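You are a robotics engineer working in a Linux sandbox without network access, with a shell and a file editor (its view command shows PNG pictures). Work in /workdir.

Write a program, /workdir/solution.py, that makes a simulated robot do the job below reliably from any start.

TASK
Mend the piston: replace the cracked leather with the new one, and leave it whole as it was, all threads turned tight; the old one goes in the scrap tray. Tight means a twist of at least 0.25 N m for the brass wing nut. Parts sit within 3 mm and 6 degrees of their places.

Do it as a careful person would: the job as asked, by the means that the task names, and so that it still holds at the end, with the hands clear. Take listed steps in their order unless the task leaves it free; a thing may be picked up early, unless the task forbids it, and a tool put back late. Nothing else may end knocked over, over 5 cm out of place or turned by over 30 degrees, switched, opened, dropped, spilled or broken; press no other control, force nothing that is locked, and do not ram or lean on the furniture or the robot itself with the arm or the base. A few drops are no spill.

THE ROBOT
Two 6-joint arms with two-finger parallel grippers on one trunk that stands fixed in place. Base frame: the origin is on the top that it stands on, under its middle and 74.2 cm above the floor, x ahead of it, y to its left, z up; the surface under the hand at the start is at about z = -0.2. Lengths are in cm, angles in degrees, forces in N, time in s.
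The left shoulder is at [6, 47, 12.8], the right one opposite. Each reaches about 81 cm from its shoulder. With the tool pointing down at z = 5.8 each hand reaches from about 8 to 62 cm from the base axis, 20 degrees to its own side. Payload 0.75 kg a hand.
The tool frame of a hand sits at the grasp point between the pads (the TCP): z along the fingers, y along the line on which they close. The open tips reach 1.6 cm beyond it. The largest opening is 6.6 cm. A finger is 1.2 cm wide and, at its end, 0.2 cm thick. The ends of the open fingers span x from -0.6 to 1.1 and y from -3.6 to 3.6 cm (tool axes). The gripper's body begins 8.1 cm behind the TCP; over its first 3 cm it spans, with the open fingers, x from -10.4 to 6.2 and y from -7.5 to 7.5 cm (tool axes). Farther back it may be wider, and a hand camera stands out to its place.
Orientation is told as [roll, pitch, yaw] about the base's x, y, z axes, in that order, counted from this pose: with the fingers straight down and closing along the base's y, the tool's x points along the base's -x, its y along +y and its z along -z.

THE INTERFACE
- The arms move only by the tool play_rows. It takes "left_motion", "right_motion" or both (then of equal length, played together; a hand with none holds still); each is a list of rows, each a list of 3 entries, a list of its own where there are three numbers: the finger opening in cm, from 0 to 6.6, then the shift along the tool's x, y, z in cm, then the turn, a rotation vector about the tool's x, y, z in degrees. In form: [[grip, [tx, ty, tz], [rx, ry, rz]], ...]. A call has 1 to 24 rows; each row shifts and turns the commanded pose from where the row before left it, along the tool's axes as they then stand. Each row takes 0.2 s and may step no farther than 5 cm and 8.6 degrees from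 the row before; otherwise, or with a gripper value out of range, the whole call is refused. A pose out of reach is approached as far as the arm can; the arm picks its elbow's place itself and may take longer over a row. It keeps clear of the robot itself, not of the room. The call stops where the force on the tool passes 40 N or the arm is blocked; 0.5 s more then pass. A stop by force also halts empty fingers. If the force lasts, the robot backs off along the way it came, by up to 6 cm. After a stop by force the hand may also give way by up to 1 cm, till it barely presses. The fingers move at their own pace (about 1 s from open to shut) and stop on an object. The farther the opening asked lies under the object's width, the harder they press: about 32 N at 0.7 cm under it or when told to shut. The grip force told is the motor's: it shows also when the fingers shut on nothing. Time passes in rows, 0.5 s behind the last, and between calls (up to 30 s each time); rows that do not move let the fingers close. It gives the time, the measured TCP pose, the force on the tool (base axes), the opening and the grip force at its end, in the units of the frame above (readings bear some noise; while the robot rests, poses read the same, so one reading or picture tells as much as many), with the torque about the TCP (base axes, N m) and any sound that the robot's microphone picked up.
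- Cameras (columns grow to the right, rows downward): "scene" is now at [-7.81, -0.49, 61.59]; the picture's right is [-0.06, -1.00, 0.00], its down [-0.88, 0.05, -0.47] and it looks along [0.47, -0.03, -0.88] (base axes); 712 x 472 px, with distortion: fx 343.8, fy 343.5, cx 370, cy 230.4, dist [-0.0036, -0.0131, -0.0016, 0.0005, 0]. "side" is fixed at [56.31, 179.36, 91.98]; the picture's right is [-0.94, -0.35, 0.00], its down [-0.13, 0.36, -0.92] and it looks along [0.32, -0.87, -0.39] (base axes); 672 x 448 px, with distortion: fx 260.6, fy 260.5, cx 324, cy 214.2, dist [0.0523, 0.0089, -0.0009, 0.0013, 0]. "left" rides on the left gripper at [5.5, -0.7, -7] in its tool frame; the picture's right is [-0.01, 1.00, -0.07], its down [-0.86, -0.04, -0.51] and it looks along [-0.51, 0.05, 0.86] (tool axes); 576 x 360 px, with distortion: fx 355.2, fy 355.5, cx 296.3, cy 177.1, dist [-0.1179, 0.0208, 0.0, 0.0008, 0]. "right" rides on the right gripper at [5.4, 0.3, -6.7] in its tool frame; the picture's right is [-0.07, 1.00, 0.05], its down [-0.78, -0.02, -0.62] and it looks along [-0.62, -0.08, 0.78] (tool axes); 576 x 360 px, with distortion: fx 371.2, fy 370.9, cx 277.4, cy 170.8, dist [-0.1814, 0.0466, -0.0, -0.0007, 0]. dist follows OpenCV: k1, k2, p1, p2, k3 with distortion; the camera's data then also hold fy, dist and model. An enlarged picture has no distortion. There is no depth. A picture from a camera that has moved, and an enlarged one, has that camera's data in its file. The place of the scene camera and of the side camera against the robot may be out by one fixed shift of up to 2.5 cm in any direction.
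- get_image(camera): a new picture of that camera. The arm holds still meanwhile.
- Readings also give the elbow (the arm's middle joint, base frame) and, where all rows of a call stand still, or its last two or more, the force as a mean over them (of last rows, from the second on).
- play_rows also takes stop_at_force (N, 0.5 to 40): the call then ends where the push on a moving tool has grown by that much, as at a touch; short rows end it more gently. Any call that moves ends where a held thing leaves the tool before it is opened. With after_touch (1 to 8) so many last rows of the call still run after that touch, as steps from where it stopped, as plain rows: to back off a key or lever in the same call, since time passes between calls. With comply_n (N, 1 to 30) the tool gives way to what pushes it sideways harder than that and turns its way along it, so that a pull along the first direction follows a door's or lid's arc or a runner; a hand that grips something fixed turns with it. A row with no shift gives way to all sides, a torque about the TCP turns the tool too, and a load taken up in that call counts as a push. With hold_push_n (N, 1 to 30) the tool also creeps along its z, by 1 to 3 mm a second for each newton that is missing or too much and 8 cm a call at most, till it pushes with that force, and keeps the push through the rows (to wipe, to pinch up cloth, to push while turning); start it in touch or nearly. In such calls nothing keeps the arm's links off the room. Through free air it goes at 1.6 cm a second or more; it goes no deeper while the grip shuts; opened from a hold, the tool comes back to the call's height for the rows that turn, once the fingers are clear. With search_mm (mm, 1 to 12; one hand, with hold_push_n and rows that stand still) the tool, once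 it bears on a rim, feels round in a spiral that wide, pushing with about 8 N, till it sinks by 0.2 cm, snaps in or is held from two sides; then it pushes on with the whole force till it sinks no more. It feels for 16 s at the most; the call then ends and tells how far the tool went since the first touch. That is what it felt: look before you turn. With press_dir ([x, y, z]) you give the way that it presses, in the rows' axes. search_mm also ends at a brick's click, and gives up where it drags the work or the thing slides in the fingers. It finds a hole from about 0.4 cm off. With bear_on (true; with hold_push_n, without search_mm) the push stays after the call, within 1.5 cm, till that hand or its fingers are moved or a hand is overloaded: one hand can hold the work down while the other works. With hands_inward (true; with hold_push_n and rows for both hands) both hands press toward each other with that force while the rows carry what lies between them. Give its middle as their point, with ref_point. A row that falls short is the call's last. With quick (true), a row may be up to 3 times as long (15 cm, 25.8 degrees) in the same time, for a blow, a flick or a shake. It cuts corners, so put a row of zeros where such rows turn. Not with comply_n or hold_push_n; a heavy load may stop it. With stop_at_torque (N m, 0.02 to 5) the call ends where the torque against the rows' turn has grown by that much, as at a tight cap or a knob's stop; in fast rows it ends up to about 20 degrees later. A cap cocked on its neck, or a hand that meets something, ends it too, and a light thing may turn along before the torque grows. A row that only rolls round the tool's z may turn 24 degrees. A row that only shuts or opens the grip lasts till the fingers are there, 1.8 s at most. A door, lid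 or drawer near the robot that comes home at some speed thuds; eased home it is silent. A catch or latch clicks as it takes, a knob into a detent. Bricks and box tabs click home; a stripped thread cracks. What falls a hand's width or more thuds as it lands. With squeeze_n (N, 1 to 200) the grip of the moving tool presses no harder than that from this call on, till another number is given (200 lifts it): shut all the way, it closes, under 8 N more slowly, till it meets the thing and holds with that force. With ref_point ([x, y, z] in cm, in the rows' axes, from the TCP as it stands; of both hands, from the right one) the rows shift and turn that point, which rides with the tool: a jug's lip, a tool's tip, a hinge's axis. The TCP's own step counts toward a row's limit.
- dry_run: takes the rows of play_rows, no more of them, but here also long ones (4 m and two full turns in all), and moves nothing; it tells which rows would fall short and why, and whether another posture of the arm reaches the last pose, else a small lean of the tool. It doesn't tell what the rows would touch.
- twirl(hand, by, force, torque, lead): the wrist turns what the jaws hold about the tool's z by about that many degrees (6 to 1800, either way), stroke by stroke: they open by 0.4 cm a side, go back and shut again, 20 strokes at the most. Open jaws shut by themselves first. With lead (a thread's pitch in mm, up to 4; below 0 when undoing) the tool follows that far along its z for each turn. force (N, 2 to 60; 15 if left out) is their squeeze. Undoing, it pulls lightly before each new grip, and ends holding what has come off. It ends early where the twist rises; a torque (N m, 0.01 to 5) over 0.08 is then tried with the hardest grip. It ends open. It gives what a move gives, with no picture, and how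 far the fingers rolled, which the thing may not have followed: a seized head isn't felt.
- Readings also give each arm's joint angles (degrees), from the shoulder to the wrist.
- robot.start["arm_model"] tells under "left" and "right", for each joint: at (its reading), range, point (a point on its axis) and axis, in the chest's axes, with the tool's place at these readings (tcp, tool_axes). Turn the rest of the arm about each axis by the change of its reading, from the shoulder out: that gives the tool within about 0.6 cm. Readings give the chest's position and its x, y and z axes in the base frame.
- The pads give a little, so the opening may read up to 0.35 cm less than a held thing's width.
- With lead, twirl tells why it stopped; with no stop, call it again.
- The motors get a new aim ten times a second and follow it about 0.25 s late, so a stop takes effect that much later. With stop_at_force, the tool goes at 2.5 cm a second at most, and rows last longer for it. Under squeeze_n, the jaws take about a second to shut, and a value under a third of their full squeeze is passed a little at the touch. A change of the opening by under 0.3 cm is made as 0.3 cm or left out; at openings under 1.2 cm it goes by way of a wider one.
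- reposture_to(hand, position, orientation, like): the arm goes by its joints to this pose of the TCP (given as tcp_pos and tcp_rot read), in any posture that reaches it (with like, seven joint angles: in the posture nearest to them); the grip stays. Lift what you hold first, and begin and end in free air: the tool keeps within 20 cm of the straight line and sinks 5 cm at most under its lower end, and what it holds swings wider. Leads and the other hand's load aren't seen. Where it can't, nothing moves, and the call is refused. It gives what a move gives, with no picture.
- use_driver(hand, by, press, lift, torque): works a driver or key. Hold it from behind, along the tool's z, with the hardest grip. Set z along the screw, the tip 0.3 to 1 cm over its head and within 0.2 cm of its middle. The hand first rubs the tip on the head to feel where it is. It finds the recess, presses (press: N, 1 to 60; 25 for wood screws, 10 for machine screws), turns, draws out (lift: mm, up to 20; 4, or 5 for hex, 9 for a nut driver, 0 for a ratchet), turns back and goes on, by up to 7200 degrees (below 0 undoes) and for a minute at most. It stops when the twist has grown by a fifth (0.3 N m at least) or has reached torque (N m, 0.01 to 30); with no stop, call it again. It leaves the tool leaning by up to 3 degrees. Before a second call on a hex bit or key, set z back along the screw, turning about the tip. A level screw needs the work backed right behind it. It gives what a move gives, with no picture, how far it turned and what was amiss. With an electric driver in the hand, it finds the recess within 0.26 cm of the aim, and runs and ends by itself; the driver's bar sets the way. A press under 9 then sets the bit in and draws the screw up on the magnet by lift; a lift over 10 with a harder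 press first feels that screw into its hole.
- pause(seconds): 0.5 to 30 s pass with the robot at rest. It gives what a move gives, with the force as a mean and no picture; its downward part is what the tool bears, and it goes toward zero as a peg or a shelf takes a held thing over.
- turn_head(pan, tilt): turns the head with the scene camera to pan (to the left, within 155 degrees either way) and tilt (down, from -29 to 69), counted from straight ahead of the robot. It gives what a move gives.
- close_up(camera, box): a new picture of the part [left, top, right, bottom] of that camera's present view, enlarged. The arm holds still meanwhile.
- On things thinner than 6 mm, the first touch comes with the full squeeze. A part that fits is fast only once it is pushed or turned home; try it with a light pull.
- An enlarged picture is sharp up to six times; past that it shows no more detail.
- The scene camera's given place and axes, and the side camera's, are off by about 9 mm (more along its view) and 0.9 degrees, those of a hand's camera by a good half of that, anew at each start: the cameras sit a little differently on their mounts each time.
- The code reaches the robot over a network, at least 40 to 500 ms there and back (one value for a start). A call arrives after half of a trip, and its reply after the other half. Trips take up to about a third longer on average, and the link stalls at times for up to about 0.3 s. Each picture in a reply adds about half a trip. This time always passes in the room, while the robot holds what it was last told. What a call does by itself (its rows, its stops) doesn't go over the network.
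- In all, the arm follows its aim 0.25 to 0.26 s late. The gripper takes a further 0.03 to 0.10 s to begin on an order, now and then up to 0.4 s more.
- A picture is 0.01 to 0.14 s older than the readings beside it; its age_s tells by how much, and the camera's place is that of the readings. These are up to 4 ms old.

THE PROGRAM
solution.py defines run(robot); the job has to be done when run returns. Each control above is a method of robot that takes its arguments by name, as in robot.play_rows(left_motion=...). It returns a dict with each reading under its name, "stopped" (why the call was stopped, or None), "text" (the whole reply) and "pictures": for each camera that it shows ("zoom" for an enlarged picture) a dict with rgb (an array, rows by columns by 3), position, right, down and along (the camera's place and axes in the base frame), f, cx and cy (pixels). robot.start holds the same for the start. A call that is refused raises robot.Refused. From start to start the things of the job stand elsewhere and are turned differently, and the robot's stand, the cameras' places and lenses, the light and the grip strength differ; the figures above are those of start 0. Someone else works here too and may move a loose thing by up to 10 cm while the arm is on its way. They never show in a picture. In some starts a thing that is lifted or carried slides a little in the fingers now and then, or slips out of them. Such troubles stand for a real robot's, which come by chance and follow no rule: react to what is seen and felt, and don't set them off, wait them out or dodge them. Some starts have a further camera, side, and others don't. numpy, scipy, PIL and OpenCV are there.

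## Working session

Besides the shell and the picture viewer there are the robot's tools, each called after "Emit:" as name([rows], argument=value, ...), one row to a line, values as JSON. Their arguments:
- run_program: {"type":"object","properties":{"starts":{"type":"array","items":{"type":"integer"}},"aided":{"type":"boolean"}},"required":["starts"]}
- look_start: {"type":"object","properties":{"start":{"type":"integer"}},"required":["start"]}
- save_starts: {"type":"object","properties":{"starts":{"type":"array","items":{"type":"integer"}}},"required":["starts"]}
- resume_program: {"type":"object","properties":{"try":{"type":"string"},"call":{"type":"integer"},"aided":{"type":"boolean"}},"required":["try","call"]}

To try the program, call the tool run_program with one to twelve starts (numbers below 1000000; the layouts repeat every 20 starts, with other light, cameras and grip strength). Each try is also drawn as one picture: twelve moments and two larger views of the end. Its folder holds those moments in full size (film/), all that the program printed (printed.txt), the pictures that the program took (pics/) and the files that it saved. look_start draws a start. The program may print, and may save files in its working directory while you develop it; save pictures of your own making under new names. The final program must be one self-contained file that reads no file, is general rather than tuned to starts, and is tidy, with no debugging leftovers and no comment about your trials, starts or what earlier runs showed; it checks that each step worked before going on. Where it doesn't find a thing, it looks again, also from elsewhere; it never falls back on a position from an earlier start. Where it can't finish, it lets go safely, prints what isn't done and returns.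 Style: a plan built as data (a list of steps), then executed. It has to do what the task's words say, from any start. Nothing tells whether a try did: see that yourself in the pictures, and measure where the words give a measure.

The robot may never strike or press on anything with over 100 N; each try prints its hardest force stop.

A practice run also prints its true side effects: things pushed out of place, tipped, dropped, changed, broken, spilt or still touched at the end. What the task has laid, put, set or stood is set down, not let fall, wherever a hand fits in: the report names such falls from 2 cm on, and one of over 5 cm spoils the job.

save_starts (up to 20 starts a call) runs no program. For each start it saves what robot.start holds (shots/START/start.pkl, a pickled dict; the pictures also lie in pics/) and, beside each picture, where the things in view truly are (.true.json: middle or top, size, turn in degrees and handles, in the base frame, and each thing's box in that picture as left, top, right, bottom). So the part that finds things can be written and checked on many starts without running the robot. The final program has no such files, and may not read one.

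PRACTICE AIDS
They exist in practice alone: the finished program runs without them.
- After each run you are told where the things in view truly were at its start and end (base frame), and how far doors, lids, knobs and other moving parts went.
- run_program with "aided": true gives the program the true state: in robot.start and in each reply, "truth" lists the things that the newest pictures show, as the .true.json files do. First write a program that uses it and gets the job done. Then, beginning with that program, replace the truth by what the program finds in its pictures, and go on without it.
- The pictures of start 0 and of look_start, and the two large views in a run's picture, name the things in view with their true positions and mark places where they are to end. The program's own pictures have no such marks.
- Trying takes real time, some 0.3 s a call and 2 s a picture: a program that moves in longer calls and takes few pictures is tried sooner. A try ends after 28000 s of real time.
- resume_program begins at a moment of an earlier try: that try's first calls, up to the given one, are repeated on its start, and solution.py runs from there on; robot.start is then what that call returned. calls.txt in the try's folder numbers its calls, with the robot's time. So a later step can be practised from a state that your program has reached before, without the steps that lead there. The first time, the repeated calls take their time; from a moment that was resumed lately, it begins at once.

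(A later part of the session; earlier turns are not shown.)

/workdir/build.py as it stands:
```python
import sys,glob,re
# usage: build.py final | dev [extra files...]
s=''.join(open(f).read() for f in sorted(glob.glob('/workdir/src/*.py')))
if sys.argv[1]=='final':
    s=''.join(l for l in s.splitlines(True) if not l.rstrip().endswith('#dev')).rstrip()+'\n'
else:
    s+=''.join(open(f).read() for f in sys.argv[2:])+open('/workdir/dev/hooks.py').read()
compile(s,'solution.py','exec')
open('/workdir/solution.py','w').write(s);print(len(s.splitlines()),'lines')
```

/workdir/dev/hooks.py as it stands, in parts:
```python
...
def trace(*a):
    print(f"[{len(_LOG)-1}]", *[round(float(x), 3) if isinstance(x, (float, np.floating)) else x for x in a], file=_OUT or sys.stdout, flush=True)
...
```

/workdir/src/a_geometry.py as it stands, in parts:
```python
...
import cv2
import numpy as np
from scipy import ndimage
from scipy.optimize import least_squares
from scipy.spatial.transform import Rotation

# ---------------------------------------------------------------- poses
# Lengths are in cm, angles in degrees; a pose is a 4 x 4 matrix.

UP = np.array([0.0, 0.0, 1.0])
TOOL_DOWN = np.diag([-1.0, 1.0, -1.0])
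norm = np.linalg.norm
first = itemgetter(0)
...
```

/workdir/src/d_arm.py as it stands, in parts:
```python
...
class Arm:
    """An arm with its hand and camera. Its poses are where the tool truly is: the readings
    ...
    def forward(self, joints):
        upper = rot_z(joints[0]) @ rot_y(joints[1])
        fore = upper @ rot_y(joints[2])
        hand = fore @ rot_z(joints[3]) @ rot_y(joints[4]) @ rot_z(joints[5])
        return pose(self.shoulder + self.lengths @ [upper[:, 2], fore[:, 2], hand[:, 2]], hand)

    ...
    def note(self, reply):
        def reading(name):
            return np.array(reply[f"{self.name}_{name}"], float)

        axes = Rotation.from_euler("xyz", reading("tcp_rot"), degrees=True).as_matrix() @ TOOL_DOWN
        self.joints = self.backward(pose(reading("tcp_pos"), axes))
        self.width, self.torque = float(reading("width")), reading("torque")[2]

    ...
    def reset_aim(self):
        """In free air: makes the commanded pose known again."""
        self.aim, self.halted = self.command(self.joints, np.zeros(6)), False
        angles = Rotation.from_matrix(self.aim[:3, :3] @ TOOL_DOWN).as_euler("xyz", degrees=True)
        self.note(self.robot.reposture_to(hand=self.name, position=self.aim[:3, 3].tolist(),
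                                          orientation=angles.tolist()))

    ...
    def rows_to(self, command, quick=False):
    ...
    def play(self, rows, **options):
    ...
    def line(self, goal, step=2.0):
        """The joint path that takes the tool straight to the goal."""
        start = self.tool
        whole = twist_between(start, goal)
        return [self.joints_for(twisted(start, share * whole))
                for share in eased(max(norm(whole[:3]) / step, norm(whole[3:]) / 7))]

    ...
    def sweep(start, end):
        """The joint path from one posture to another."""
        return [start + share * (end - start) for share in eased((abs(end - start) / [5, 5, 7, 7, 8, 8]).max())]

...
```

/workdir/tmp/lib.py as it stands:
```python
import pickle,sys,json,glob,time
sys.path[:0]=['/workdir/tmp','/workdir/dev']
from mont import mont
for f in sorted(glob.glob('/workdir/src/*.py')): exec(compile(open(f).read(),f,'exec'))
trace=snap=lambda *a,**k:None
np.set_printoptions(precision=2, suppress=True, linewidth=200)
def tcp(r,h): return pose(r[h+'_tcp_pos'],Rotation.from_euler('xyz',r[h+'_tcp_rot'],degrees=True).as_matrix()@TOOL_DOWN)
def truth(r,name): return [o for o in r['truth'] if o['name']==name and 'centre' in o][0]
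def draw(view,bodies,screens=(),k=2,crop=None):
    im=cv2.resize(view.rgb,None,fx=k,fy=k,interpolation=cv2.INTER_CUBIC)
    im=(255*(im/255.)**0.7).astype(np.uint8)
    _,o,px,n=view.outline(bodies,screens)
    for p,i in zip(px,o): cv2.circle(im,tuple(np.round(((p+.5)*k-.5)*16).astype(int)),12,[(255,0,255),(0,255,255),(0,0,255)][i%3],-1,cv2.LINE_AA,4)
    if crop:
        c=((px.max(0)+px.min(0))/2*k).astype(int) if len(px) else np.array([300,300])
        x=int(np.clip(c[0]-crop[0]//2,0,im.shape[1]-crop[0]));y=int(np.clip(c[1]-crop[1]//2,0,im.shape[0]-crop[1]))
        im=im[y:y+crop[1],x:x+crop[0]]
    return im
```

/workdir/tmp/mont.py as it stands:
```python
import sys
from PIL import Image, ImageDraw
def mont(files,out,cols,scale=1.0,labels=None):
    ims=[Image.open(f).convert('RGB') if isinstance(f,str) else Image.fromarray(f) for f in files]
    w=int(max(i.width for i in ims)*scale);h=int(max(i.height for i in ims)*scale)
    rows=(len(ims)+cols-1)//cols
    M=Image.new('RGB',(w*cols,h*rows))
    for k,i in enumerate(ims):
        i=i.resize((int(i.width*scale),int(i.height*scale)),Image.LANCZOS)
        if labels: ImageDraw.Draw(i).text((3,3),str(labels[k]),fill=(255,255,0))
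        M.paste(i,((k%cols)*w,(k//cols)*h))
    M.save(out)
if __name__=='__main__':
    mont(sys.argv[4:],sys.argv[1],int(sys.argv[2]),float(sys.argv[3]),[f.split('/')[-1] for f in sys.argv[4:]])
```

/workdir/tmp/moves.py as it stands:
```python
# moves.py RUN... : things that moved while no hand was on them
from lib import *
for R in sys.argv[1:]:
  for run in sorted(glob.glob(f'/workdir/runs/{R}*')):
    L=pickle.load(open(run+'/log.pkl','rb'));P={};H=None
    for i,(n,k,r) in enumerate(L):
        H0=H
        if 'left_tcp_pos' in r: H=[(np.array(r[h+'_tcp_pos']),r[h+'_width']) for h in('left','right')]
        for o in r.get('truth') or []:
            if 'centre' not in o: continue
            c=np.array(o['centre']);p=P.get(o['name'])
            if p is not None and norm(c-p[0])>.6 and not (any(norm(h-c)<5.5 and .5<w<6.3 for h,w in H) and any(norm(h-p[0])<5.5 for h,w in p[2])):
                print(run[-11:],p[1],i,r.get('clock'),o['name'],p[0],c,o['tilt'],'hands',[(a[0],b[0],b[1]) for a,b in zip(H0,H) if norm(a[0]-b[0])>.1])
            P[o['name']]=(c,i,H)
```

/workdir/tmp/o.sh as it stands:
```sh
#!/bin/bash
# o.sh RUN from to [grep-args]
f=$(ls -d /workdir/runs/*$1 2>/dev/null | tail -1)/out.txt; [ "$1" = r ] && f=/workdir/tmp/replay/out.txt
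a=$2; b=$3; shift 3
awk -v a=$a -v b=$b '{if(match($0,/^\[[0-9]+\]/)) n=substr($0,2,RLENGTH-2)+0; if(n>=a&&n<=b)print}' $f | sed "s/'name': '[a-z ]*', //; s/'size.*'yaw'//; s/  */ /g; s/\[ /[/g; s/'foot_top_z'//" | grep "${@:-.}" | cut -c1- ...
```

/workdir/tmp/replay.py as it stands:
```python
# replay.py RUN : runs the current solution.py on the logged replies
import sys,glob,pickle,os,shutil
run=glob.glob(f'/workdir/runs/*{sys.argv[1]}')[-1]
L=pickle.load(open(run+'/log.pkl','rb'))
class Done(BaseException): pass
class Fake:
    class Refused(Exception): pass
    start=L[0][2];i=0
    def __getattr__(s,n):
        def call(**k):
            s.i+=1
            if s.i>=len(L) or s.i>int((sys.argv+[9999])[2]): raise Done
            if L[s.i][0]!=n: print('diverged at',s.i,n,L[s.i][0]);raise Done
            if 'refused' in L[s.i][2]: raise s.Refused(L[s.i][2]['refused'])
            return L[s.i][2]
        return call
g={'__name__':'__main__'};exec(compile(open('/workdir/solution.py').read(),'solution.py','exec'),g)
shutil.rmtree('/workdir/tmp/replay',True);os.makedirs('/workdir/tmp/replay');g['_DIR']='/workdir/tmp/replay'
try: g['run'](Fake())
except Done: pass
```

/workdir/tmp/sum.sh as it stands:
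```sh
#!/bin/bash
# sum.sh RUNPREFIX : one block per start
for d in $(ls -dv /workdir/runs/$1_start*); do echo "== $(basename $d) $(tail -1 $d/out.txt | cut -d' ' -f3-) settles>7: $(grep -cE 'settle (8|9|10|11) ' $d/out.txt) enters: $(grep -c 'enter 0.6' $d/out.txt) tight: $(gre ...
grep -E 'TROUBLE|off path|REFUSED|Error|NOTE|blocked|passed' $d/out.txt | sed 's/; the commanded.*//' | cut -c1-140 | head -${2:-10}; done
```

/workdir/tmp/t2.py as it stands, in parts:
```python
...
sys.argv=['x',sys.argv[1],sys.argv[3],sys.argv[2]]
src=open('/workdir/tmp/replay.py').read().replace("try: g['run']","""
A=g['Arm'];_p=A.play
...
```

```bash
cd /workdir && cp -r src tmp/src_v2 && tmp/sum.sh 016; for s in 2 3 4 5 6 7 8 9 10 11; do echo -n "$s: "; grep ' tight ' runs/016_start$s/out.txt | awk '{printf "%s/%s(%d) ",$5,$6,$8}'; grep -A3 ' tight ' runs/016_start$s/out.txt | grep ' nut ' | tail -1 | cut -d'[' -f4-; done; cd tmp; python moves.py 016 | cut -c1-200
```

```text
== 016_start2 calls 366 pics 78 clock 832.7 cpu 32.362 settles>7: 0 enters: 6 tight: 35.5 0.56 0.45
== 016_start3 calls 346 pics 78 clock 657.5 cpu 30.447 settles>7: 1 enters: 6 tight: 30.5 0.56 0.49
== 016_start4 calls 384 pics 88 clock 723.0 cpu 36.432 settles>7: 0 enters: 6 tight: 35.5 0.56 0.48
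[178] TROUBLE the new leather is not where it was
== 016_start5 calls 519 pics 97 clock 899.1 cpu 39.916 settles>7: 2 enters: 18 tight: 23.0 0.49 0.42
== 016_start6 calls 405 pics 101 clock 898.6 cpu 40.989 settles>7: 1 enters: 6 tight: 23.0 0.52 0.45
[166] TROUBLE the brass follower is not seen on its seat
[205] TROUBLE the new leather is not where it was
== 016_start7 calls 417 pics 86 clock 830.8 cpu 35.275 settles>7: 1 enters: 7 tight: 28.0 0.46 0.47
[239] off path [ 0.02 -0.77  1.7   0.01 -1.14 -0.11]
== 016_start8 calls 421 pics 95 clock 855.1 cpu 38.207 settles>7: 0 enters: 6 tight: 13.0 0.48 0.44
[193] TROUBLE the new leather is not where it was
== 016_start9 calls 403 pics 84 clock 793.8 cpu 33.098 settles>7: 0 enters: 6 tight: 35.5 0.51 0.48
== 016_start10 calls 362 pics 88 clock 699.0 cpu 34.186 settles>7: 0 enters: 6 tight: 18.0 0.52 0.45
[189] TROUBLE the brass follower is not where it was
== 016_start11 calls 385 pics 89 clock 791.6 cpu 37.859 settles>7: 0 enters: 6 tight: 30.5 0.5 0.5
[234] TROUBLE the steel valve guard is not where it was
2: 0.21/0.16(57) 0.21/0.15(55) 0.26/0.23(53) 0.33/0.27(51) 0.29/0.29(49) 0.37/0.34(48) 0.4/0.37(46) 0.42/0.35(45) 0.37/0.32(45) 0.35/0.35(45) 0.35/0.35(44) 0.3/0.28(44) 0.33/0.29(44) 0.56/0.45(43) 12.5, 14.9], 43.0, 0]
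3: 0.22/0.16(-69) 0.24/0.3(-69) 0.42/0.39(-69) 0.43/0.39(-70) 0.41/0.36(-71) 0.35/0.29(-71) 0.31/0.29(-72) 0.36/0.27(-72) 0.34/0.27(-72) 0.39/0.32(-72) 0.32/0.31(-74) 0.56/0.49(-75) 13.7, 16.1], -75.0, 0]
4: 0.2/0.13(-57) 0.21/0.2(-59) 0.3/0.27(-61) 0.24/0.2(-63) 0.4/0.36(-64) 0.47/0.38(-66) 0.45/0.39(-67) 0.34/0.34(-68) 0.33/0.33(-68) 0.3/0.29(-68) 0.23/0.21(-68) 0.24/0.2(-68) 0.41/0.37(-68) 0.56/0.48(-70) 13.9, 16.5], -70.0, 0]
5: 0.21/0.2(98) 0.26/0.26(96) 0.26/0.21(95) 0.33/0.26(94) 0.32/0.26(93) 0.33/0.3(92) 0.28/0.28(92) 0.41/0.37(91) 0.49/0.42(90) 14.5, 17.1], 90.0, 0]
6: 0.24/0.24(68) 0.31/0.3(66) 0.32/0.29(65) 0.43/0.38(64) 0.43/0.42(62) 0.43/0.31(62) 0.43/0.35(62) 0.39/0.36(62) 0.52/0.45(61) 14.3, 16.9], 61.0, 0]
7: 0.25/0.24(-46) 0.3/0.27(-47) 0.4/0.33(-48) 0.4/0.36(-50) 0.33/0.32(-50) 0.32/0.33(-50) 0.31/0.31(-51) 0.29/0.3(-51) 0.25/0.25(-51) 0.36/0.34(-51) 0.46/0.47(-53) 12.6, 14.9], -53.0, 0]
8: 0.33/0.27(-6) 0.37/0.3(-7) 0.38/0.37(-9) 0.41/0.38(-10) 0.48/0.44(-12) 14.7, 17.3], -12.0, 0]
9: 0.22/0.2(93) 0.26/0.25(91) 0.27/0.27(90) 0.38/0.28(88) 0.38/0.33(86) 0.38/0.39(84) 0.37/0.31(84) 0.43/0.4(84) 0.22/0.17(83) 0.18/0.19(83) 0.15/0.16(83) 0.3/0.29(83) 0.46/0.38(83) 0.51/0.48(81) 13.7, 16.1], 81.0, 0]
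10: 0.19/0.16(-35) 0.33/0.29(-35) 0.4/0.34(-36) 0.4/0.38(-38) 0.44/0.4(-39) 0.41/0.36(-40) 0.52/0.45(-40) 13.8, 16.3], -40.0, 0]
11: 0.29/0.27(-74) 0.31/0.3(-75) 0.38/0.32(-77) 0.45/0.36(-78) 0.39/0.39(-80) 0.37/0.36(-80) 0.32/0.3(-80) 0.3/0.28(-81) 0.26/0.25(-81) 0.26/0.29(-81) 0.3/0.25(-81) 0.5/0.5(-81) 14.4, 17.0], -81.0, 0]
016_start10 187 188 380.9 brass follower [28.2 31.4  0.5] [32.6 28.7  0.5] 0 hands [(array([30.58,  5.22, 18.28]), array([28.53, 31.04,  6.51]), 6.61)]
016_start11 232 233 493.1 steel valve guard [ 30.8 -29.5   0. ] [ 26.1 -35.9   0. ] 0 hands [(array([18.1 , -5.57, 19.81]), array([ 30.93, -29.12,   5.54]), 6.6)]
/016_start4 176 177 347.1 new leather [33.3 20.5  0.3] [32.7 28.1  0.4] 0 hands [(array([19.45, 31.37, 25.9 ]), array([33.33, 20.48,  5.88]), 6.57)]
/016_start6 203 204 472.0 new leather [37.6 -0.3  0.3] [39.   5.6  0.3] 0 hands [(array([ 18.84, -32.12,  25.7 ]), array([37.79, -1.23,  6.44]), 6.6)]
/016_start6 204 205 None new leather [39.   5.6  0.3] [39.2  6.2  0.3] 0 hands []
/016_start8 191 192 403.0 new leather [14.6 -3.2  0.4] [ 8.5 -4.5  0.4] 0 hands [(array([ 19.07, -30.69,  25.98]), array([14.9 , -3.41,  6.  ]), 6.6)]
```

```bash
cd /workdir && tmp/o.sh 016_start5 190 470 -e STEP -e enter -e hold -e gripped -e '] rod' | head -90 | cut -c1-130; tmp/o.sh 016_start6 160 190 -v -e free -e travel| cut -c1-130;  tmp/o.sh 016_start7 232 250 -v -e travel| cut -c1-170
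```

```text
[197] gripped cracked leather 2.738 [0.01 -0.03 0.64] 17.9
[200] hold 0.561 [-0.07 -0.01 -0.13 0.03 -0.33 -0.21] 1.001 tips in part [0.09 0.02 0.77] tilt 0.159 1
[207] STEP 10 mount new leather 386.8
[219] gripped new leather 2.787 [-0.08 -0.04 0.54] 18.9
[222] hold 0.638 [-0.01 -0.02 -0.09 -0.02 -0.25 -0.25] 1.001 tips in part [-0.08 0.01 0.64] tilt 0.08 0
[222] rod 0.599 208 [-0.08 0.03 -0.03 0.09 -0.14 -0.26]
[226] enter 0.6 -0.18 [-0.17 0.12 15.46] w 5.72 F [-0.9, -2.2, -3.5] T -0.04 spin 0 t 415.8
[227] enter 1.2 -0.01 [-0.15 0.1 15.04] w 5.72 F [-1.8, -3.0, -0.9] T 0.0 spin 0 t 418.0
[231] rod 0.618 440 [-0.06 0.03 0.01 0.16 -0.58 -0.22]
[231] STEP 11 mount brass follower 426.0
[236] gripped brass follower 1.895 [0.08 -0.03 1.61] 16.8
[239] hold 0.657 [0. -0.01 -0.18 0.6 1.58 -0.06] 1.0 tips in part [0.03 0.02 1.79] tilt 2.02 1
[239] rod 0.675 228 [0.02 0.07 0.02 -0.03 -0.02 -0.24]
[245] enter 0.6 0.39 [-0.08 0.09 17.14] w 3.89 F [0.7, 1.3, 4.9] T -0.03 spin 1 t 450.3
[246] enter 1.2 -0.31 [-0.05 -0.04 15.88] w 3.89 F [1.2, -1.7, -4.4] T 0.0 spin 1 t 453.1
[250] rod 0.581 476 [-0.03 0.02 0.1 0.15 -0.35 -0.31]
[250] STEP 12 mount red rubber valve 461.4
[260] gripped red rubber valve 0.911 [0.11 0.09 0.66] 4.1
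[263] hold 0.549 [-0.01 -0. -0.09 0.01 0.72 1.93] 0.819 tips in part [0.12 0.01 0.75] tilt 0.496 1
[263] rod 0.657 394 [-0. 0.06 0.04 -0.09 -0.01 -0.43]
[264] enter 0.6 0.42 [-0.04 0.13 16.14] w 1.73 F [-1.9, -3.9, -2.1] T -0.01 spin 1 t 486.9
[266] hold 0.575 [0.02 -0.02 -0.01 -0.46 0.62 -2.11] 0.804 tips in part [0.08 0.03 0.75] tilt 0.681 2
[266] rod 0.638 395 [0.02 0.06 0.08 -0.06 0.05 -0.5 ]
[272] enter 0.6 0.14 [-0.09 -0.1 15.88] w 1.87 F [1.2, 2.6, 4.9] T 0.01 spin 1 t 495.6
[273] enter 1.2 0.73 [-0.08 -0.08 15.87] w 1.87 F [0.2, 0.4, 10.0] T 0.02 spin 1 t 498.0
[275] hold 0.572 [-0.06 0.01 0.24 0.07 0.53 1.39] 0.836 tips in part [0.14 0.02 0.52] tilt 0.507 1
[275] rod 0.654 400 [-0.01 0.07 0.06 -0.02 -0.03 -0.43]
[285] enter 0.6 0.42 [0.12 0.04 15.92] w 1.87 F [0.4, 2.0, 8.5] T -0.02 spin 1 t 509.8
[287] hold 0.588 [-0.03 0.01 0.04 0.03 0.17 -0.37] 0.833 tips in part [0.17 0.01 0.48] tilt 0.313 1
[287] rod 0.647 383 [0. 0.11 0.05 -0.11 0.06 -0.46]
[292] enter 0.6 0.44 [-0.23 0.05 15.91] w 1.87 F [1.1, 3.6, 7.4] T 0.03 spin 1 t 517.5
[294] hold 0.587 [-0.01 0. 0.02 0.04 0.05 -0.61] 0.83 tips in part [0.18 0.01 0.46] tilt 0.116 2
[294] rod 0.652 389 [-0.02 0.08 0.08 -0. 0.07 -0.41]
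[296] enter 0.6 0.44 [-0.01 0.16 15.89] w 1.87 F [-1.1, -0.6, 8.2] T 0.04 spin 1 t 522.9
[298] hold 0.597 [-0.01 0. 0.01 0.02 0.02 0.13] 0.827 tips in part [0.18 0.01 0.45] tilt 0.351 2
[298] rod 0.627 392 [0.01 0.05 0.08 -0.07 0.05 -0.38]
[306] enter 0.6 0.43 [-0.01 -0.09 15.87] w 1.87 F [-0.9, -3.1, -1.9] T 0.03 spin 1 t 533.2
[308] hold 0.575 [0.01 -0. -0.02 0.08 -0.09 0.35] 0.83 tips in part [0.17 0.01 0.47] tilt 0.352 2
[308] rod 0.63 352 [-0.01 0.06 0.08 -0.02 0.01 -0.41]
[320] enter 0.6 0.43 [0.17 0.07 15.9 ] w 1.87 F [0.1, 1.1, 8.2] T -0.01 spin 1 t 547.2
[322] hold 0.591 [-0. -0. -0. -0.2 -0.09 0.02] 0.832 tips in part [0.17 0.01 0.47] tilt 0.343 2
[322] rod 0.632 365 [-0.02 0.06 0.08 -0.03 0.01 -0.28]
[328] enter 0.6 0.42 [-0.17 0.01 15.88] w 1.87 F [-0.3, -3.3, 4.5] T 0.0 spin 0 t 556.2
[330] hold 0.578 [-0.01 0. 0.01 0.09 0.02 -0.99] 0.834 tips in part [0.18 0.01 0.46] tilt 0.443 2
[330] rod 0.632 385 [-0.01 0.08 0.03 -0.09 0.03 -0.38]
[332] enter 0.6 0.47 [-0.11 0.22 15.92] w 1.87 F [0.3, 0.3, 6.3] T -0.02 spin 1 t 561.7
[334] hold 0.588 [-0. -0. 0.01 0.07 -0.11 0.56] 0.839 tips in part [0.18 0.01 0.45] tilt 0.338 2
[334] rod 0.651 390 [-0.01 0.09 0.07 -0.05 0.07 -0.37]
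[339] enter 0.6 0.08 [0.14 -0.14 15.54] w 1.98 F [0.0, -1.6, -0.3] T -0.01 spin 1 t 569.6
[340] enter 1.2 -0.42 [0.17 -0.17 14.47] w 2.23 F [-0.4, 3.9, 4.5] T 0.02 spin 0 t 572.1
[344] rod 0.562 511 [-0.06 0.05 -0.05 0.12 -0.47 -0.29]
[344] STEP 13 mount steel valve guard 579.5
[348] gripped steel valve guard 2.085 [-0.05 -0.01 0.5 ] 19.1
[351] hold 0.719 [-0.01 -0.03 -0.13 -0.11 1.58 -0.01] 1.0 tips in part [-0.06 0.03 0.63] tilt 1.603 1
[351] rod 0.595 433 [-0.04 0.08 -0.04 -0.3 -0.34 -0.37]
[354] enter 0.6 0.47 [-0.14 0.07 16.09] w 4.28 F [-0.6, 0.2, 5.0] T 0.03 spin 0 t 599.7
[356] hold 0.713 [0.01 -0. -0.01 -0.11 -0.14 -0.01] 1.0 tips in part [-0.07 0.03 0.65] tilt 0.712 2
[356] rod 0.567 441 [-0.03 0.1 -0.01 -0.19 -0.23 -0.29]
[360] enter 0.6 0.43 [-0.17 0.11 16.06] w 4.28 F [-0.2, 2.9, 9.2] T -0.06 spin 0 t 606.5
[362] hold 0.71 [0. -0. -0. -0.09 -0.08 -0.01] 1.0 tips in part [-0.07 0.03 0.65] tilt 0.59 2
[362] rod 0.561 446 [-0.06 0.08 0.04 -0.2 -0.23 -0.32]
[367] enter 0.6 -0.30 [-0.02 -0.02 15.36] w 4.28 F [2.5, 3.2, -1.4] T 0.06 spin 0 t 614.5
[368] enter 1.2 -0.06 [-0.04 0.01 15. ] w 4.28 F [2.4, 3.6, 0.8] T 0.01 spin 0 t 616.2
[372] rod 0.558 506 [-0.09 0.05 -0.02 0.01 -0.63 -0.25]
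[372] STEP 14 mount white spacer 622.5
[377] gripped white spacer 1.106 [-0.02 -0.03 0.27] 17.7
[380] hold 0.571 [0.01 -0.02 -0.12 -0.12 1.43 0. ] 1.0 tips in part [-0.03 0.01 0.39] tilt 1.466 0
[380] rod 0.589 467 [-0.05 0.08 -0.07 -0.08 -0.45 -0.21]
[384] enter 0.6 0.61 [-0.17 0.04 15.99] w 2.27 F [-1.3, -0.1, 5.2] T -0.02 spin 0 t 644.0
[386] hold 0.549 [0.02 -0.01 -0.03 -0.31 -0.11 -0. ] 1.0 tips in part [-0.05 0.02 0.42] tilt 0.725 2
[386] rod 0.578 460 [-0.04 0.06 -0.04 -0.02 -0.35 -0.33]
[393] enter 0.6 -0.05 [-0.15 0.01 15.38] w 2.27 F [2.6, 4.8, 1.7] T 0.0 spin 0 t 653.5
[394] enter 1.2 0.13 [-0.05 -0.01 14.96] w 2.27 F [1.7, 3.5, 1.3] T 0.01 spin 0 t 655.7
[398] rod 0.54 557 [-0.05 0.05 -0.06 0.06 -0.12 -0.39]
[398] STEP 15 fasten brass wing nut 661.3
[406] gripped brass wing nut 0.945 [-0.08 0.01 0.32] 28.7
[409] hold 0.603 [0.08 0.04 0.1 -0.23 0.56 -0.14] 1.0 tips in part [-0.15 -0.07 0.22] tilt 0.503 1
[409] rod 0.56 545 [-0.02 -0.01 0.04 0.18 -0.02 0.13]
[411] enter 0.6 0.15 [-0.01 0.13 15.37] w 1.94 F [1.4, 3.0, 2.8] T 0.04 spin -89 t 684.0
[417] rod 0.567 463 [-0.02 0.03 -0.05 0.09 -0.17 0.08]
[419] gripped brass wing nut 0.931 [-0.28 0.15 0.17] 28.0
[423] rod 0.536 564 [-0.01 0.03 -0.03 0.14 -0.14 0.01]
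[424] gripped brass wing nut 0.945 [0.18 -0.1 0.52] 27.7
[429] rod 0.537 569 [-0.02 0.03 -0.01 0.16 -0.17 0.07]
[430] gripped brass wing nut 0.931 [-0.22 0.1 0.67] 28.2
[435] rod 0.536 571 [-0.02 0.02 -0.04 0.14 -0.12 0.02]
[436] gripped brass wing nut 0.931 [0.23 -0.15 0.71] 27.8
[441] rod 0.537 573 [-0.02 0.04 0. 0.12 -0.11 0.1 ]
[443] gripped brass wing nut 0.931 [-0.35 0.17 0.33] 28.0
[448] rod 0.539 570 [-0.03 0.04 -0.02 0.1 -0.17 0.05]
[160] hold 0.56 [0.06 0.02 -0.22 -0.18 -1.48 3.84] 0.995 tips in part [-0.02 -0.02 0.89] tilt 1.438 2
[161] down 0.12 [30.77 -25.92 0.64] w 2.23 F [-1.3, -1.0, 4.6] T -0.06 spin -2 t 375.5
[164] lying red rubber valve 0.618 [0.14 -0. 0.04 0.7 -0.08 0.02] -0.192
[164] STEP 8 lay_aside brass follower 379.0
[164] grasp right 0 0.0 7.21
[166] rod 0.53 560 [0.06 0.11 -0.1 0.01 -0.16 -0.17]
[166] on rod brass follower 0.649 [0.03 0.02 0.32 0.17 -2.68 0. ]
[166] TROUBLE the brass follower is not seen on its seat
[170] leaflet 0.341 [43.5 -15.82 -0.62] -4.0
[170] tray 0.527 [15.02 4.13 -0.62] -5.573 [13.12 10.06 2.39]
[171] search new leather 0.694 [38.02 -0.17 -0.34] [37.6, -0.3, 0.3]
[172] on rod brass follower 0.621 [0.01 0.07 0.09 -0.94 -0.02 -0. ]
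[173] search red rubber valve 0.664 [31.74 -26.61 -0.73] [31.1, -26.9, 0.2]
[174] search steel valve guard 0.833 [20. -20.74 -1.09] [19.1, -20.9, 0.2]
[175] search white spacer 0.741 [28.96 -17.69 -0.77] [28.2, -17.9, 0.1]
[176] search brass wing nut 0.733 [12.67 -10.15 -0.92] [11.8, -10.3, 0.8]
[176] grasp right 0 0.0 7.21
[178] rod 0.54 550 [0.01 0.13 -0.06 -0.05 -0.21 -0.26]
[178] on rod brass follower 0.666 [0.01 0. 0.29 -0.17 -2.11 0. ]
[179] settle 0 [0.45 0.43 0.18 -0.16 0.23 0.16]
[180] gripped brass follower 1.908 [0.05 -0.04 1.78] 19.6
[181] lifted [0.02 0.14 18.46] w 3.96 F [0.0, 1.8, -1.8] T -0.03 spin -1 t 414.0
[183] hold 0.568 [0.09 0. -0.32 -0.56 -0.2 -0.05] 1.0 tips in part [-0.02 -0.02 2.1 ] tilt 0.589 2
[184] down 0.09 [9.04 -20.07 1.78] w 3.96 F [-1.6, -0.9, 5.2] T 0.01 spin -2 t 422.7
[187] lying brass follower 0.589 [-0.03 0.08 0.08 -0.36 0.59 -0.03] -0.177
[187] STEP 9 scrap cracked leather 426.2
[187] grasp right 0 0.0 1.804
[189] rod 0.552 423 [0.08 0.12 -0.14 -0.04 -0.12 -0.31]
[189] on rod cracked leather 0.576 [0.01 -0.02 -0.03 -0.67 0.2 -0. ]
[190] settle 0 [-0.03 0.71 -0. -0.04 -0.02 0.02]
[232] free right False 68.723 47.386 34.748 3.65 95.553 -2.827 0.0 0.0 -0.65 0.0 0.0 0.106 0.193 -1.521 -1.474 -0.152 0.159 0.331 0.177 -0.08 -0.442 -0.11 0.068 0.077 1 F
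[233] free right False 68.738 47.478 34.492 3.56 95.511 -2.823 0.158 -0.168 -0.36 0.0 0.0 0.0 0.317 -3.047 -1.262 0.048 0.133 0.06 0.144 -0.26 -0.105 0.09 0.042 -0.004 1 
[234] free right False 68.808 47.522 34.376 3.566 95.591 -2.947 0.179 -0.304 0.0 0.0 0.0 0.0 0.32 -3.204 -0.658 -0.048 0.011 0.189 0.109 -0.348 0.116 -0.006 -0.08 0.125 1
[235] free right False 68.823 47.498 34.137 3.768 95.863 -2.895 0.0 -0.29 0.0 0.258 0.0 0.0 0.031 -3.207 -0.535 0.192 -0.181 0.011 -0.016 -0.267 0.239 0.056 -0.272 -0.053
[235] settle 6 [-0.01 -0.53 -0.56 -0.26 0.3 -0. ]
[236] enter 0.6 0.51 [0.08 -0.19 17.4 ] w 3.51 F [1.8, 2.5, 3.0] T 0.0 spin -3 t 466.3
[237] free right False 68.897 47.803 33.166 3.468 96.402 -2.717 0.07 0.784 -3.122 0.255 3.125 0.152 0.09 -0.409 -0.939 0.134 0.338 0.027 0.021 -0.316 0.245 0.09 -0.042 -0
[238] hold 0.665 [-0.06 -0. 0.02 -0.04 1.77 -0. ] 1.0 tips in part [-0.04 0.01 1.77] tilt 1.617 0
[238] rod 0.661 355 [-0.14 0.03 -0.03 0.07 -0.29 -0.25]
[239] free right False 68.878 45.968 34.466 3.58 94.539 -2.732 0.0 -2.603 3.0 0.124 -3.0 -0.125 0.066 -3.726 1.339 0.178 -1.334 -0.255 0.019 -0.768 1.7 0.012 -1.136 -0.11
[239] off path [0.02 -0.77 1.7 0.01 -1.14 -0.11]
[241] free right False 68.863 45.384 37.538 3.945 92.468 -2.764 0.0 -0.515 2.969 0.243 -1.804 -0.089 0.024 -3.065 -0.074 -0.049 -0.256 -0.265 -0.023 -0.099 0.288 -0.214 -
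[242] free right False 68.892 45.186 37.607 3.664 92.805 -3.124 0.0 0.0 0.0 -0.269 0.148 -0.108 0.017 -1.39 -0.77 -0.207 0.178 0.063 -0.029 0.198 -0.069 0.012 -0.19 0.252
[243] free right False 68.895 45.746 37.142 3.523 92.879 -2.725 0.0 0.21 0.0 0.0 -0.251 0.194 0.044 -0.533 -0.237 0.095 -0.538 0.047 -0.003 -0.35 0.464 0.141 -0.325 -0.20
[243] settle 4 [0.69 0.55 -0.31 0.1 0.31 0.08]
[244] enter 0.6 -0.16 [0.04 0.03 16.68] w 3.51 F [-1.2, -1.6, -3.3] T -0.02 spin -3 t 476.2
[245] enter 1.2 0.00 [0.13 -0. 16.21] w 3.51 F [1.6, 4.6, 0.0] T 0.0 spin -3 t 478.3
[246] seated 0.12 [0.15 0.03 9.6 ] w 3.41 F [0.9, 6.0, 8.0] T -0.01 spin -3 t 483.5
[248] free right False 68.956 45.421 36.59 3.556 93.364 -2.83 -0.028 0.528 -6.1 0.045 5.656 0.086 -0.025 -0.223 -0.995 0.012 0.273 0.045 -0.066 0.06 0.131 0.048 -0.045 -0
[249] rod 0.638 656 [-0.09 0.1 0.05 -0.14 -0.11 -0.26]
[249] on rod brass follower 0.788 [-0. 0.02 0.12 -0.1 0.11 0. ]
[249] STEP 12 mount red rubber valve 487.3
[249] grasp left 0 0.0 10.0
[250] free right False 47.531 -20.088 101.792 3.09 92.639 -2.716 -2.53 -7.81 7.813 -0.058 -0.091 0.018 0.023 -1.302 0.246 -0.064 -0.072 0.07 0.179 -0.063 0.398 -0.021 -0.
```

```bash
cd /workdir && cat > tmp/t4.py <<'E'
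import sys
src=open('/workdir/tmp/replay.py').read().replace("/tmp/replay","/tmp/replay"+sys.argv[1]).replace("try: g['run']","""
import numpy as np
H=g['Hands'];_s=H.state;rows={}
def state(self,tag,rod=None):
    if tag.startswith('enter'):
        T=g['inverse'](rod)@self.arm.tool;az=g['bearing'](-T[:3,0]);p=g['rot_z'](-az)@(T@self.hold)[:3,3]
        short=float(tag.split()[2]);d=tag.split()[1];nut=self.held is g['NUT']
        r=rows.setdefault(self.held.name.split()[-1][:4]+self.arm.name[0].upper(),[])
        if short>.4 or d=='1.2' or nut: r.append(('x' if short>.4 else 'IN')+'(%d,%d)'%tuple(100*p[:2]))
H.state=state
try: g['run']""")
exec(src);print(sys.argv[1],*[k+':'+''.join(v) for k,v in rows.items()]);shutil.rmtree(g['_DIR'])
E
for s in 2 3 4 5 6 7 8 9 10 11; do echo 016_start$s; done | OMP_NUM_THREADS=1 xargs -P2 -n1 python tmp/t4.py | grep ^016
cat > tmp/t5.py <<'E'
import glob,numpy as np,sys
np.set_printoptions(precision=2,suppress=True,linewidth=200)
R=[]
for k,f in enumerate(sorted(glob.glob(f'/workdir/runs/{sys.argv[1]}*/out.txt'))):
    for l in open(f):
        w=l.split()
        if w[1:2]==['free'] and w[3]=='False': R.append([2*k+(w[2]=='left'),*map(float,w[4:29]),w[29]=='True'])
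R=np.array(R);q=R[:,1:7];st=R[:,7:13];cq=R[:,13:19];err=R[:,19:25];n=R[:,25];quick=R[:,26]
for j in range(6):
    for name,m in(('long',(n>1)&(quick==0)),('quick',quick==1),('settle',n==1)):
        print(j,name,*['%+d n=%d cq %.2f sd %.2f err %.2f sd %.2f |'%(d,s.sum(),cq[s,j].mean(),cq[s,j].std(),err[s,j].mean(),err[s,j].std()) for d in(-1,0,1) for s in[m&((st[:,j]*d>.08) if d else abs(st[:,j])<.001)] if s.sum()>3])
E
python tmp/t5.py 016
```

```text
016_start3 leatR:IN(-3,0) follL:IN(-2,-7) valvL:IN(6,-3) guarL:IN(8,-2) spacL:IN(6,-4) nutL:IN(-6,-4)
016_start2 leatL:IN(-7,0) follL:IN(-2,-3) valvL:IN(-4,-5) guarL:IN(-2,-2) spacL:IN(-5,-5) nutL:IN(-1,-2)
016_start4 leatL:IN(0,2) follL:IN(1,-1) valvL:IN(-7,-2) guarL:IN(-2,-2) spacL:IN(4,-5) nutL:IN(-2,-4)
016_start5 leatR:IN(-10,2) follR:IN(-8,-8) valvR:x(-19,10)x(-12,-13)x(-3,5)x(-40,-4)x(-24,14)x(-15,-10)x(-2,11)x(-34,-6)x(-35,16)IN(3,-11) guarR:x(-8,-1)x(-12,1)IN(3,-4) spacR:x(-14,-3)IN(0,-4) nutR:IN(-3,4)
016_start7 leatR:IN(1,0) follR:x(20,-17)IN(16,2) valvL:IN(8,-4) guarL:IN(6,-9) spacL:IN(4,-5) nutL:IN(-4,1)
016_start6 leatL:IN(-2,4) follR:IN(1,1) valvR:IN(9,-4) guarR:IN(4,6) spacR:IN(0,0) nutR:IN(6,2)
016_start8 leatR:IN(3,0) follL:IN(4,-9) valvL:IN(2,-4) guarL:IN(-1,-4) spacL:IN(-1,-6) nutL:IN(-6,0)
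016_start9 leatL:IN(-5,-4) follR:IN(1,4) valvR:IN(0,0) guarR:IN(6,0) spacR:IN(0,4) nutR:IN(-2,-3)
016_start10 leatL:IN(7,0) follL:IN(-1,-4) valvL:IN(-1,-1) guarL:IN(-4,4) spacL:IN(-4,0) nutL:IN(-5,2)
016_start11 leatR:IN(12,-1) follR:IN(1,10) valvR:IN(-6,-1) guarR:IN(-6,0) spacR:IN(0,2) nutR:IN(-7,5)
0 long -1 n=153 cq -0.15 sd 0.17 err 0.01 sd 0.17 | +0 n=237 cq -0.02 sd 0.17 err -0.01 sd 0.15 | +1 n=161 cq 0.10 sd 0.16 err -0.01 sd 0.16 |
0 quick
0 settle -1 n=60 cq -0.28 sd 0.15 err -0.06 sd 0.10 | +0 n=293 cq -0.07 sd 0.13 err 0.00 sd 0.05 | +1 n=50 cq 0.22 sd 0.17 err 0.05 sd 0.09 |
1 long -1 n=264 cq -1.75 sd 0.56 err -0.00 sd 0.22 | +1 n=435 cq -0.24 sd 0.32 err -0.03 sd 0.19 |
1 quick -1 n=227 cq -1.60 sd 0.17 err 0.06 sd 0.12 |
1 settle -1 n=137 cq -2.68 sd 0.32 err -0.07 sd 0.23 | +0 n=164 cq -1.34 sd 0.18 err -0.00 sd 0.08 | +1 n=111 cq -0.10 sd 0.25 err 0.04 sd 0.22 |
2 long -1 n=324 cq -0.85 sd 0.36 err 0.03 sd 0.32 | +1 n=403 cq 0.04 sd 0.26 err 0.03 sd 0.24 |
2 quick +1 n=232 cq -0.37 sd 0.37 err -0.06 sd 0.23 |
2 settle -1 n=26 cq -1.40 sd 0.38 err -0.20 sd 0.32 | +0 n=331 cq -0.53 sd 0.32 err -0.03 sd 0.19 | +1 n=55 cq 0.12 sd 0.46 err 0.11 sd 0.43 |
3 long -1 n=79 cq -0.08 sd 0.16 err -0.01 sd 0.13 | +0 n=78 cq 0.01 sd 0.11 err 0.01 sd 0.10 | +1 n=86 cq 0.08 sd 0.17 err 0.01 sd 0.14 |
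3 quick +0 n=231 cq -0.02 sd 0.12 err -0.04 sd 0.10 |
3 settle -1 n=95 cq -0.13 sd 0.18 err 0.01 sd 0.15 | +0 n=172 cq 0.04 sd 0.12 err 0.01 sd 0.09 | +1 n=132 cq 0.20 sd 0.15 err 0.01 sd 0.14 |
4 long -1 n=388 cq -0.20 sd 0.27 err -0.04 sd 0.24 | +1 n=337 cq 0.29 sd 0.30 err -0.00 sd 0.24 |
4 quick -1 n=202 cq 0.10 sd 0.29 err 0.05 sd 0.18 |
4 settle -1 n=145 cq -0.08 sd 0.38 err -0.02 sd 0.27 | +0 n=158 cq 0.13 sd 0.28 err 0.02 sd 0.18 | +1 n=109 cq 0.38 sd 0.31 err 0.03 sd 0.23 |
5 long -1 n=146 cq -0.15 sd 0.24 err 0.03 sd 0.20 | +0 n=68 cq -0.01 sd 0.23 err -0.01 sd 0.19 | +1 n=140 cq 0.09 sd 0.25 err -0.04 sd 0.20 |
5 quick -1 n=120 cq -0.28 sd 0.25 err -0.03 sd 0.16 | +1 n=112 cq 0.28 sd 0.15 err 0.00 sd 0.15 |
5 settle -1 n=119 cq -0.24 sd 0.23 err 0.02 sd 0.19 | +0 n=187 cq -0.07 sd 0.17 err 0.00 sd 0.09 | +1 n=106 cq 0.14 sd 0.24 err -0.02 sd 0.20 |
```

```bash
cd /workdir/tmp && cat > t6.py <<'E'
from lib import *
L=pickle.load(open('/workdir/runs/016_start5/log.pkl','rb'))
class R: start=L[0][2]
for h,rng in(('left',range(60,68)),('right',range(309,321))):
    a=Arm(R,h)
    for i in rng:
        r=L[i][2]
        if h+'_tcp_pos' in r: a.note(r);print(i,r[h+'_tcp_pos'],r[h+'_tcp_rot'],r[h+'_joint angles'],r[h+'_elbow'],a.joints)
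D=[]
for n,k,r in L:
    if 'right_tcp_pos' in r: a.note(r);D.append(abs(a.joints)-abs(np.array(r['right_joint angles'])[[0,1,3,4,5,6]]))
print(np.mean(D,0),np.std(D,0));print([k for k in r if 'right' in k], [(k,v) for k,v in L[300][2].items() if 'joints' in k])
E
python t6.py
```

```text
60 [20.3, 31.24, 26.18] [2.4, -4.7, -51.6] [49.9, -30.5, 0.0, 112.1, -2.3, 93.6, -1.9] [-0.49, 54.71, 41.7] [-49.92 -19.22 100.82   2.27  93.63   1.82]
61 [20.3, 31.24, 26.18] [2.4, -4.7, -51.6] [49.9, -30.5, 0.0, 112.1, -2.3, 93.6, -1.9] [-0.49, 54.71, 41.7] [-49.92 -19.22 100.82   2.27  93.63   1.82]
62 [20.3, 31.24, 26.18] [2.4, -4.7, -51.6] [49.9, -30.5, 0.0, 112.1, -2.3, 93.6, -1.9] [-0.49, 54.71, 41.7] [-49.92 -19.22 100.82   2.27  93.63   1.82]
63 [20.3, 31.25, 26.17] [2.4, -4.7, -51.6] [49.9, -30.5, 0.0, 112.1, -2.3, 93.6, -1.9] [-0.49, 54.71, 41.7] [-49.9  -19.23 100.85   2.26  93.61   1.83]
65 [20.3, 31.25, 26.17] [2.4, -4.7, -51.6] [49.9, -30.5, 0.0, 112.1, -2.3, 93.6, -1.9] [-0.49, 54.71, 41.7] [-49.9  -19.23 100.85   2.26  93.61   1.83]
66 [20.3, 31.25, 26.17] [2.4, -4.7, -51.6] [49.9, -30.5, 0.0, 112.1, -2.3, 93.6, -1.9] [-0.49, 54.71, 41.7] [-49.9  -19.23 100.85   2.26  93.61   1.83]
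67 [20.3, 31.25, 26.17] [2.4, -4.7, -51.6] [49.9, -30.5, 0.0, 112.1, -2.3, 93.6, -1.9] [-0.49, 54.71, 41.7] [-49.9  -19.23 100.85   2.26  93.61   1.83]
309 [24.85, -1.11, 19.06] [1.7, -2.9, 66.1] [67.0, 26.4, 0.0, 59.9, 1.7, 90.8, 0.9] [13.29, -29.8, 37.0] [67.01 37.55 48.71  1.65 90.81  0.94]
310 [24.87, -1.33, 19.19] [1.5, -2.5, 66.4] [67.0, 26.3, 0.0, 59.7, 1.5, 91.5, 0.5] [13.33, -29.9, 37.09] [66.96 37.45 48.62  1.48 91.42  0.6 ]
311 [24.81, -1.17, 18.98] [1.8, -2.7, 66.4] [67.0, 26.3, 0.0, 60.1, 1.8, 90.8, 0.6] [13.33, -29.9, 37.09] [66.98 37.55 48.88  1.77 90.86  0.61]
312 [24.9, -1.28, 19.21] [1.5, -2.9, 66.0] [67.0, 26.0, 0.0, 60.2, 1.5, 90.9, 0.9] [13.22, -29.99, 37.1] [66.97 37.24 48.93  1.45 90.9   0.99]
313 [24.78, -1.36, 19.19] [1.6, -3.0, 66.4] [67.0, 25.7, 0.0, 60.7, 1.6, 90.6, 0.5] [13.2, -30.1, 37.29] [67.01 36.86 49.59  1.57 90.53  0.62]
314 [24.84, -1.36, 19.06] [1.5, -3.0, 66.3] [67.0, 25.7, 0.0, 61.0, 1.4, 90.3, 0.7] [13.2, -30.1, 37.29] [66.99 36.9  49.77  1.46 90.31  0.69]
315 [24.89, -1.3, 18.99] [1.5, -3.2, 66.2] [67.0, 25.7, 0.0, 61.1, 1.4, 90.0, 0.7] [13.2, -30.1, 37.29] [66.96 36.9  49.92  1.46 89.97  0.76]
316 [24.81, -1.28, 18.98] [1.7, -3.2, 66.2] [67.0, 25.7, 0.0, 61.1, 1.7, 90.0, 0.7] [13.2, -30.1, 37.29] [66.98 36.86 50.    1.66 89.92  0.77]
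317 [24.95, -1.2, 19.19] [1.4, -3.6, 66.2] [67.0, 25.7, 0.0, 60.8, 1.4, 90.0, 0.7] [13.2, -30.1, 37.29] [66.99 36.87 49.59  1.35 89.92  0.79]
318 [24.82, -1.13, 19.02] [1.8, -3.3, 66.2] [67.0, 25.9, 0.0, 60.7, 1.7, 90.1, 0.7] [13.19, -30.01, 37.21] [67.   37.13 49.49  1.75 90.05  0.8 ]
319 [24.9, -1.25, 19.07] [1.5, -3.2, 66.2] [67.0, 25.8, 0.0, 60.8, 1.5, 90.2, 0.7] [13.19, -30.01, 37.21] [66.98 37.03 49.55  1.46 90.2   0.78]
320 [24.85, -1.36, 18.4] [1.8, -3.3, 66.2] [66.9, 25.4, 0.0, 62.7, 1.7, 88.6, 0.6] [13.19, -30.19, 37.39] [66.86 36.58 51.57  1.76 88.53  0.61]
[  0.01  10.19 -11.18   0.    -0.04   0.04] [0.03 4.2  0.07 0.05 0.06 0.06]
[] [("right joints allow a turn about the tool's z of", [170.0, -170.0])]
```

```bash
cd /workdir/tmp && cat > t5.py <<'E'
import glob,numpy as np,sys,cv2
from mont import mont
ims=[]
for s,h in((5,'right'),(7,'left'),(9,'right')):
    R=[];prev=None
    for l in open(f'/workdir/runs/016_start{s}/out.txt'):
        w=l.split()
        if w[1:3]==['free',h]:
            v=np.array(list(map(float,w[4:29])));n=int(w[0][1:-1])
            if v[24]==1 and w[3]=='False' and prev and n-prev[0]<=2: R.append([v[:6]-prev[1][:6],v[12:18]+v[:6]-prev[1][:6],v[6:12]])
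            prev=n,v
    R=np.array(R)
    for j in range(5):
        im=np.full((280,280,3),255,np.uint8);k=[130,55,70,130,130][j];c=[0,-1.35,-.45,0,0][j]
        for t in np.arange(-3,3.1,.5): cv2.line(im,(int(140+k*t),0),(int(140+k*t),280),(220,)*3);cv2.line(im,(0,int(140+k*t)),(280,int(140+k*t)),(220,)*3)
        cv2.line(im,(0,280),(280,0),(150,)*3)
        for dq,x,wn in R[:,:,j]: cv2.circle(im,(int(140+k*(x-c)),int(140-k*dq)),2,(255,0,0) if wn else (0,0,255),-1)
        cv2.putText(im,f's{s} j{j}',(4,16),0,.5,(0,0,0));ims.append(im)
mont(ims,'a.jpg',5,1)
E
python t5.py
```

```text
(no output)
```

View /workdir/tmp/a.jpg

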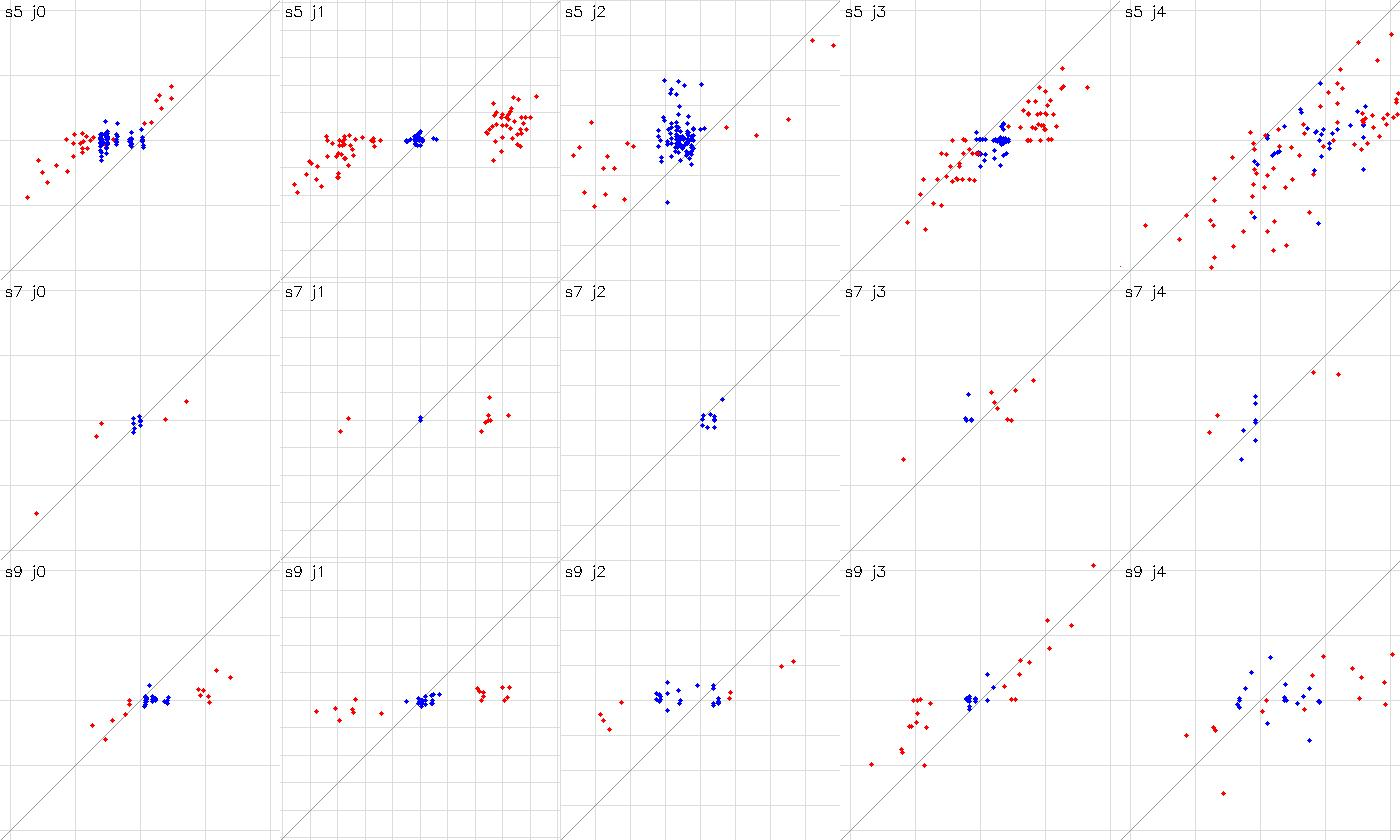

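```bash
cd /workdir && cat > dev/e8.py <<'E'

def run(robot):
    a = Arm(robot, 'right'); rng = np.random.default_rng(1)
    q0 = np.array([67, 30, 50, 1.5, 95, 1.])
    def go(*qs):
        a.play([r for q in qs for r in a.rows_to(a.forward(q))])
    def probe(tag):
        out = []
        for s in (1, -1):
            go(*[q0 + s * d for d in (4, 4, 3, 2, 1, .5, .2, .05, 0)]); out.append(q0 - a.joints)
        trace(tag, 'centre', (out[0] + out[1]) / 2, 'half', (out[1] - out[0]) / 2)
    a.reset_aim(); go(*a.sweep(a.joints, q0))
    for k in range(4):
        a.reset_aim(); probe('reset'); probe('again')
    for k in range(4):
        q = q0 + rng.uniform(-1, 1, (6, 6)) * [20, 10, 10, 10, 10, 60] + [0, -20, 20, 0, 0, 0]
        go(*[x for u, v in zip([q0, *q], [*q, q0]) for x in a.sweep(u, v)]); probe('tour')
    c = a.joints + [0, -1.2, -.4, 0, 0, 0]; go(c)
    for j, amp in ((1, .6), (2, .2), (4, .1)):
        for s in (1, -1, 1, -1, 0, 0):
            b = a.joints; go(c + s * amp * np.eye(6)[j]); trace('wiggle', j, s, a.joints - b)
    for j in (4, 3, 2, 1):
        b = a.joints; o = []
        for s in (1, 2, 3, 4, 5, 6, 7, 6, 5, 4, 3, 2, 1, 0, -1, -2):
            go(c + s * [0, .3, .15, .1, .1][j] * np.eye(6)[j]); o.append(a.joints - b)
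        trace('ramp', j); trace(np.array(o).T[1:5])
E
python build.py dev dev/e8.py; sed -n 20,21p runs/016_start5/calls.txt | cut -c1-300
```

```text
1736 lines
20 32.4 s get_image
21 35.9 s play_rows
```

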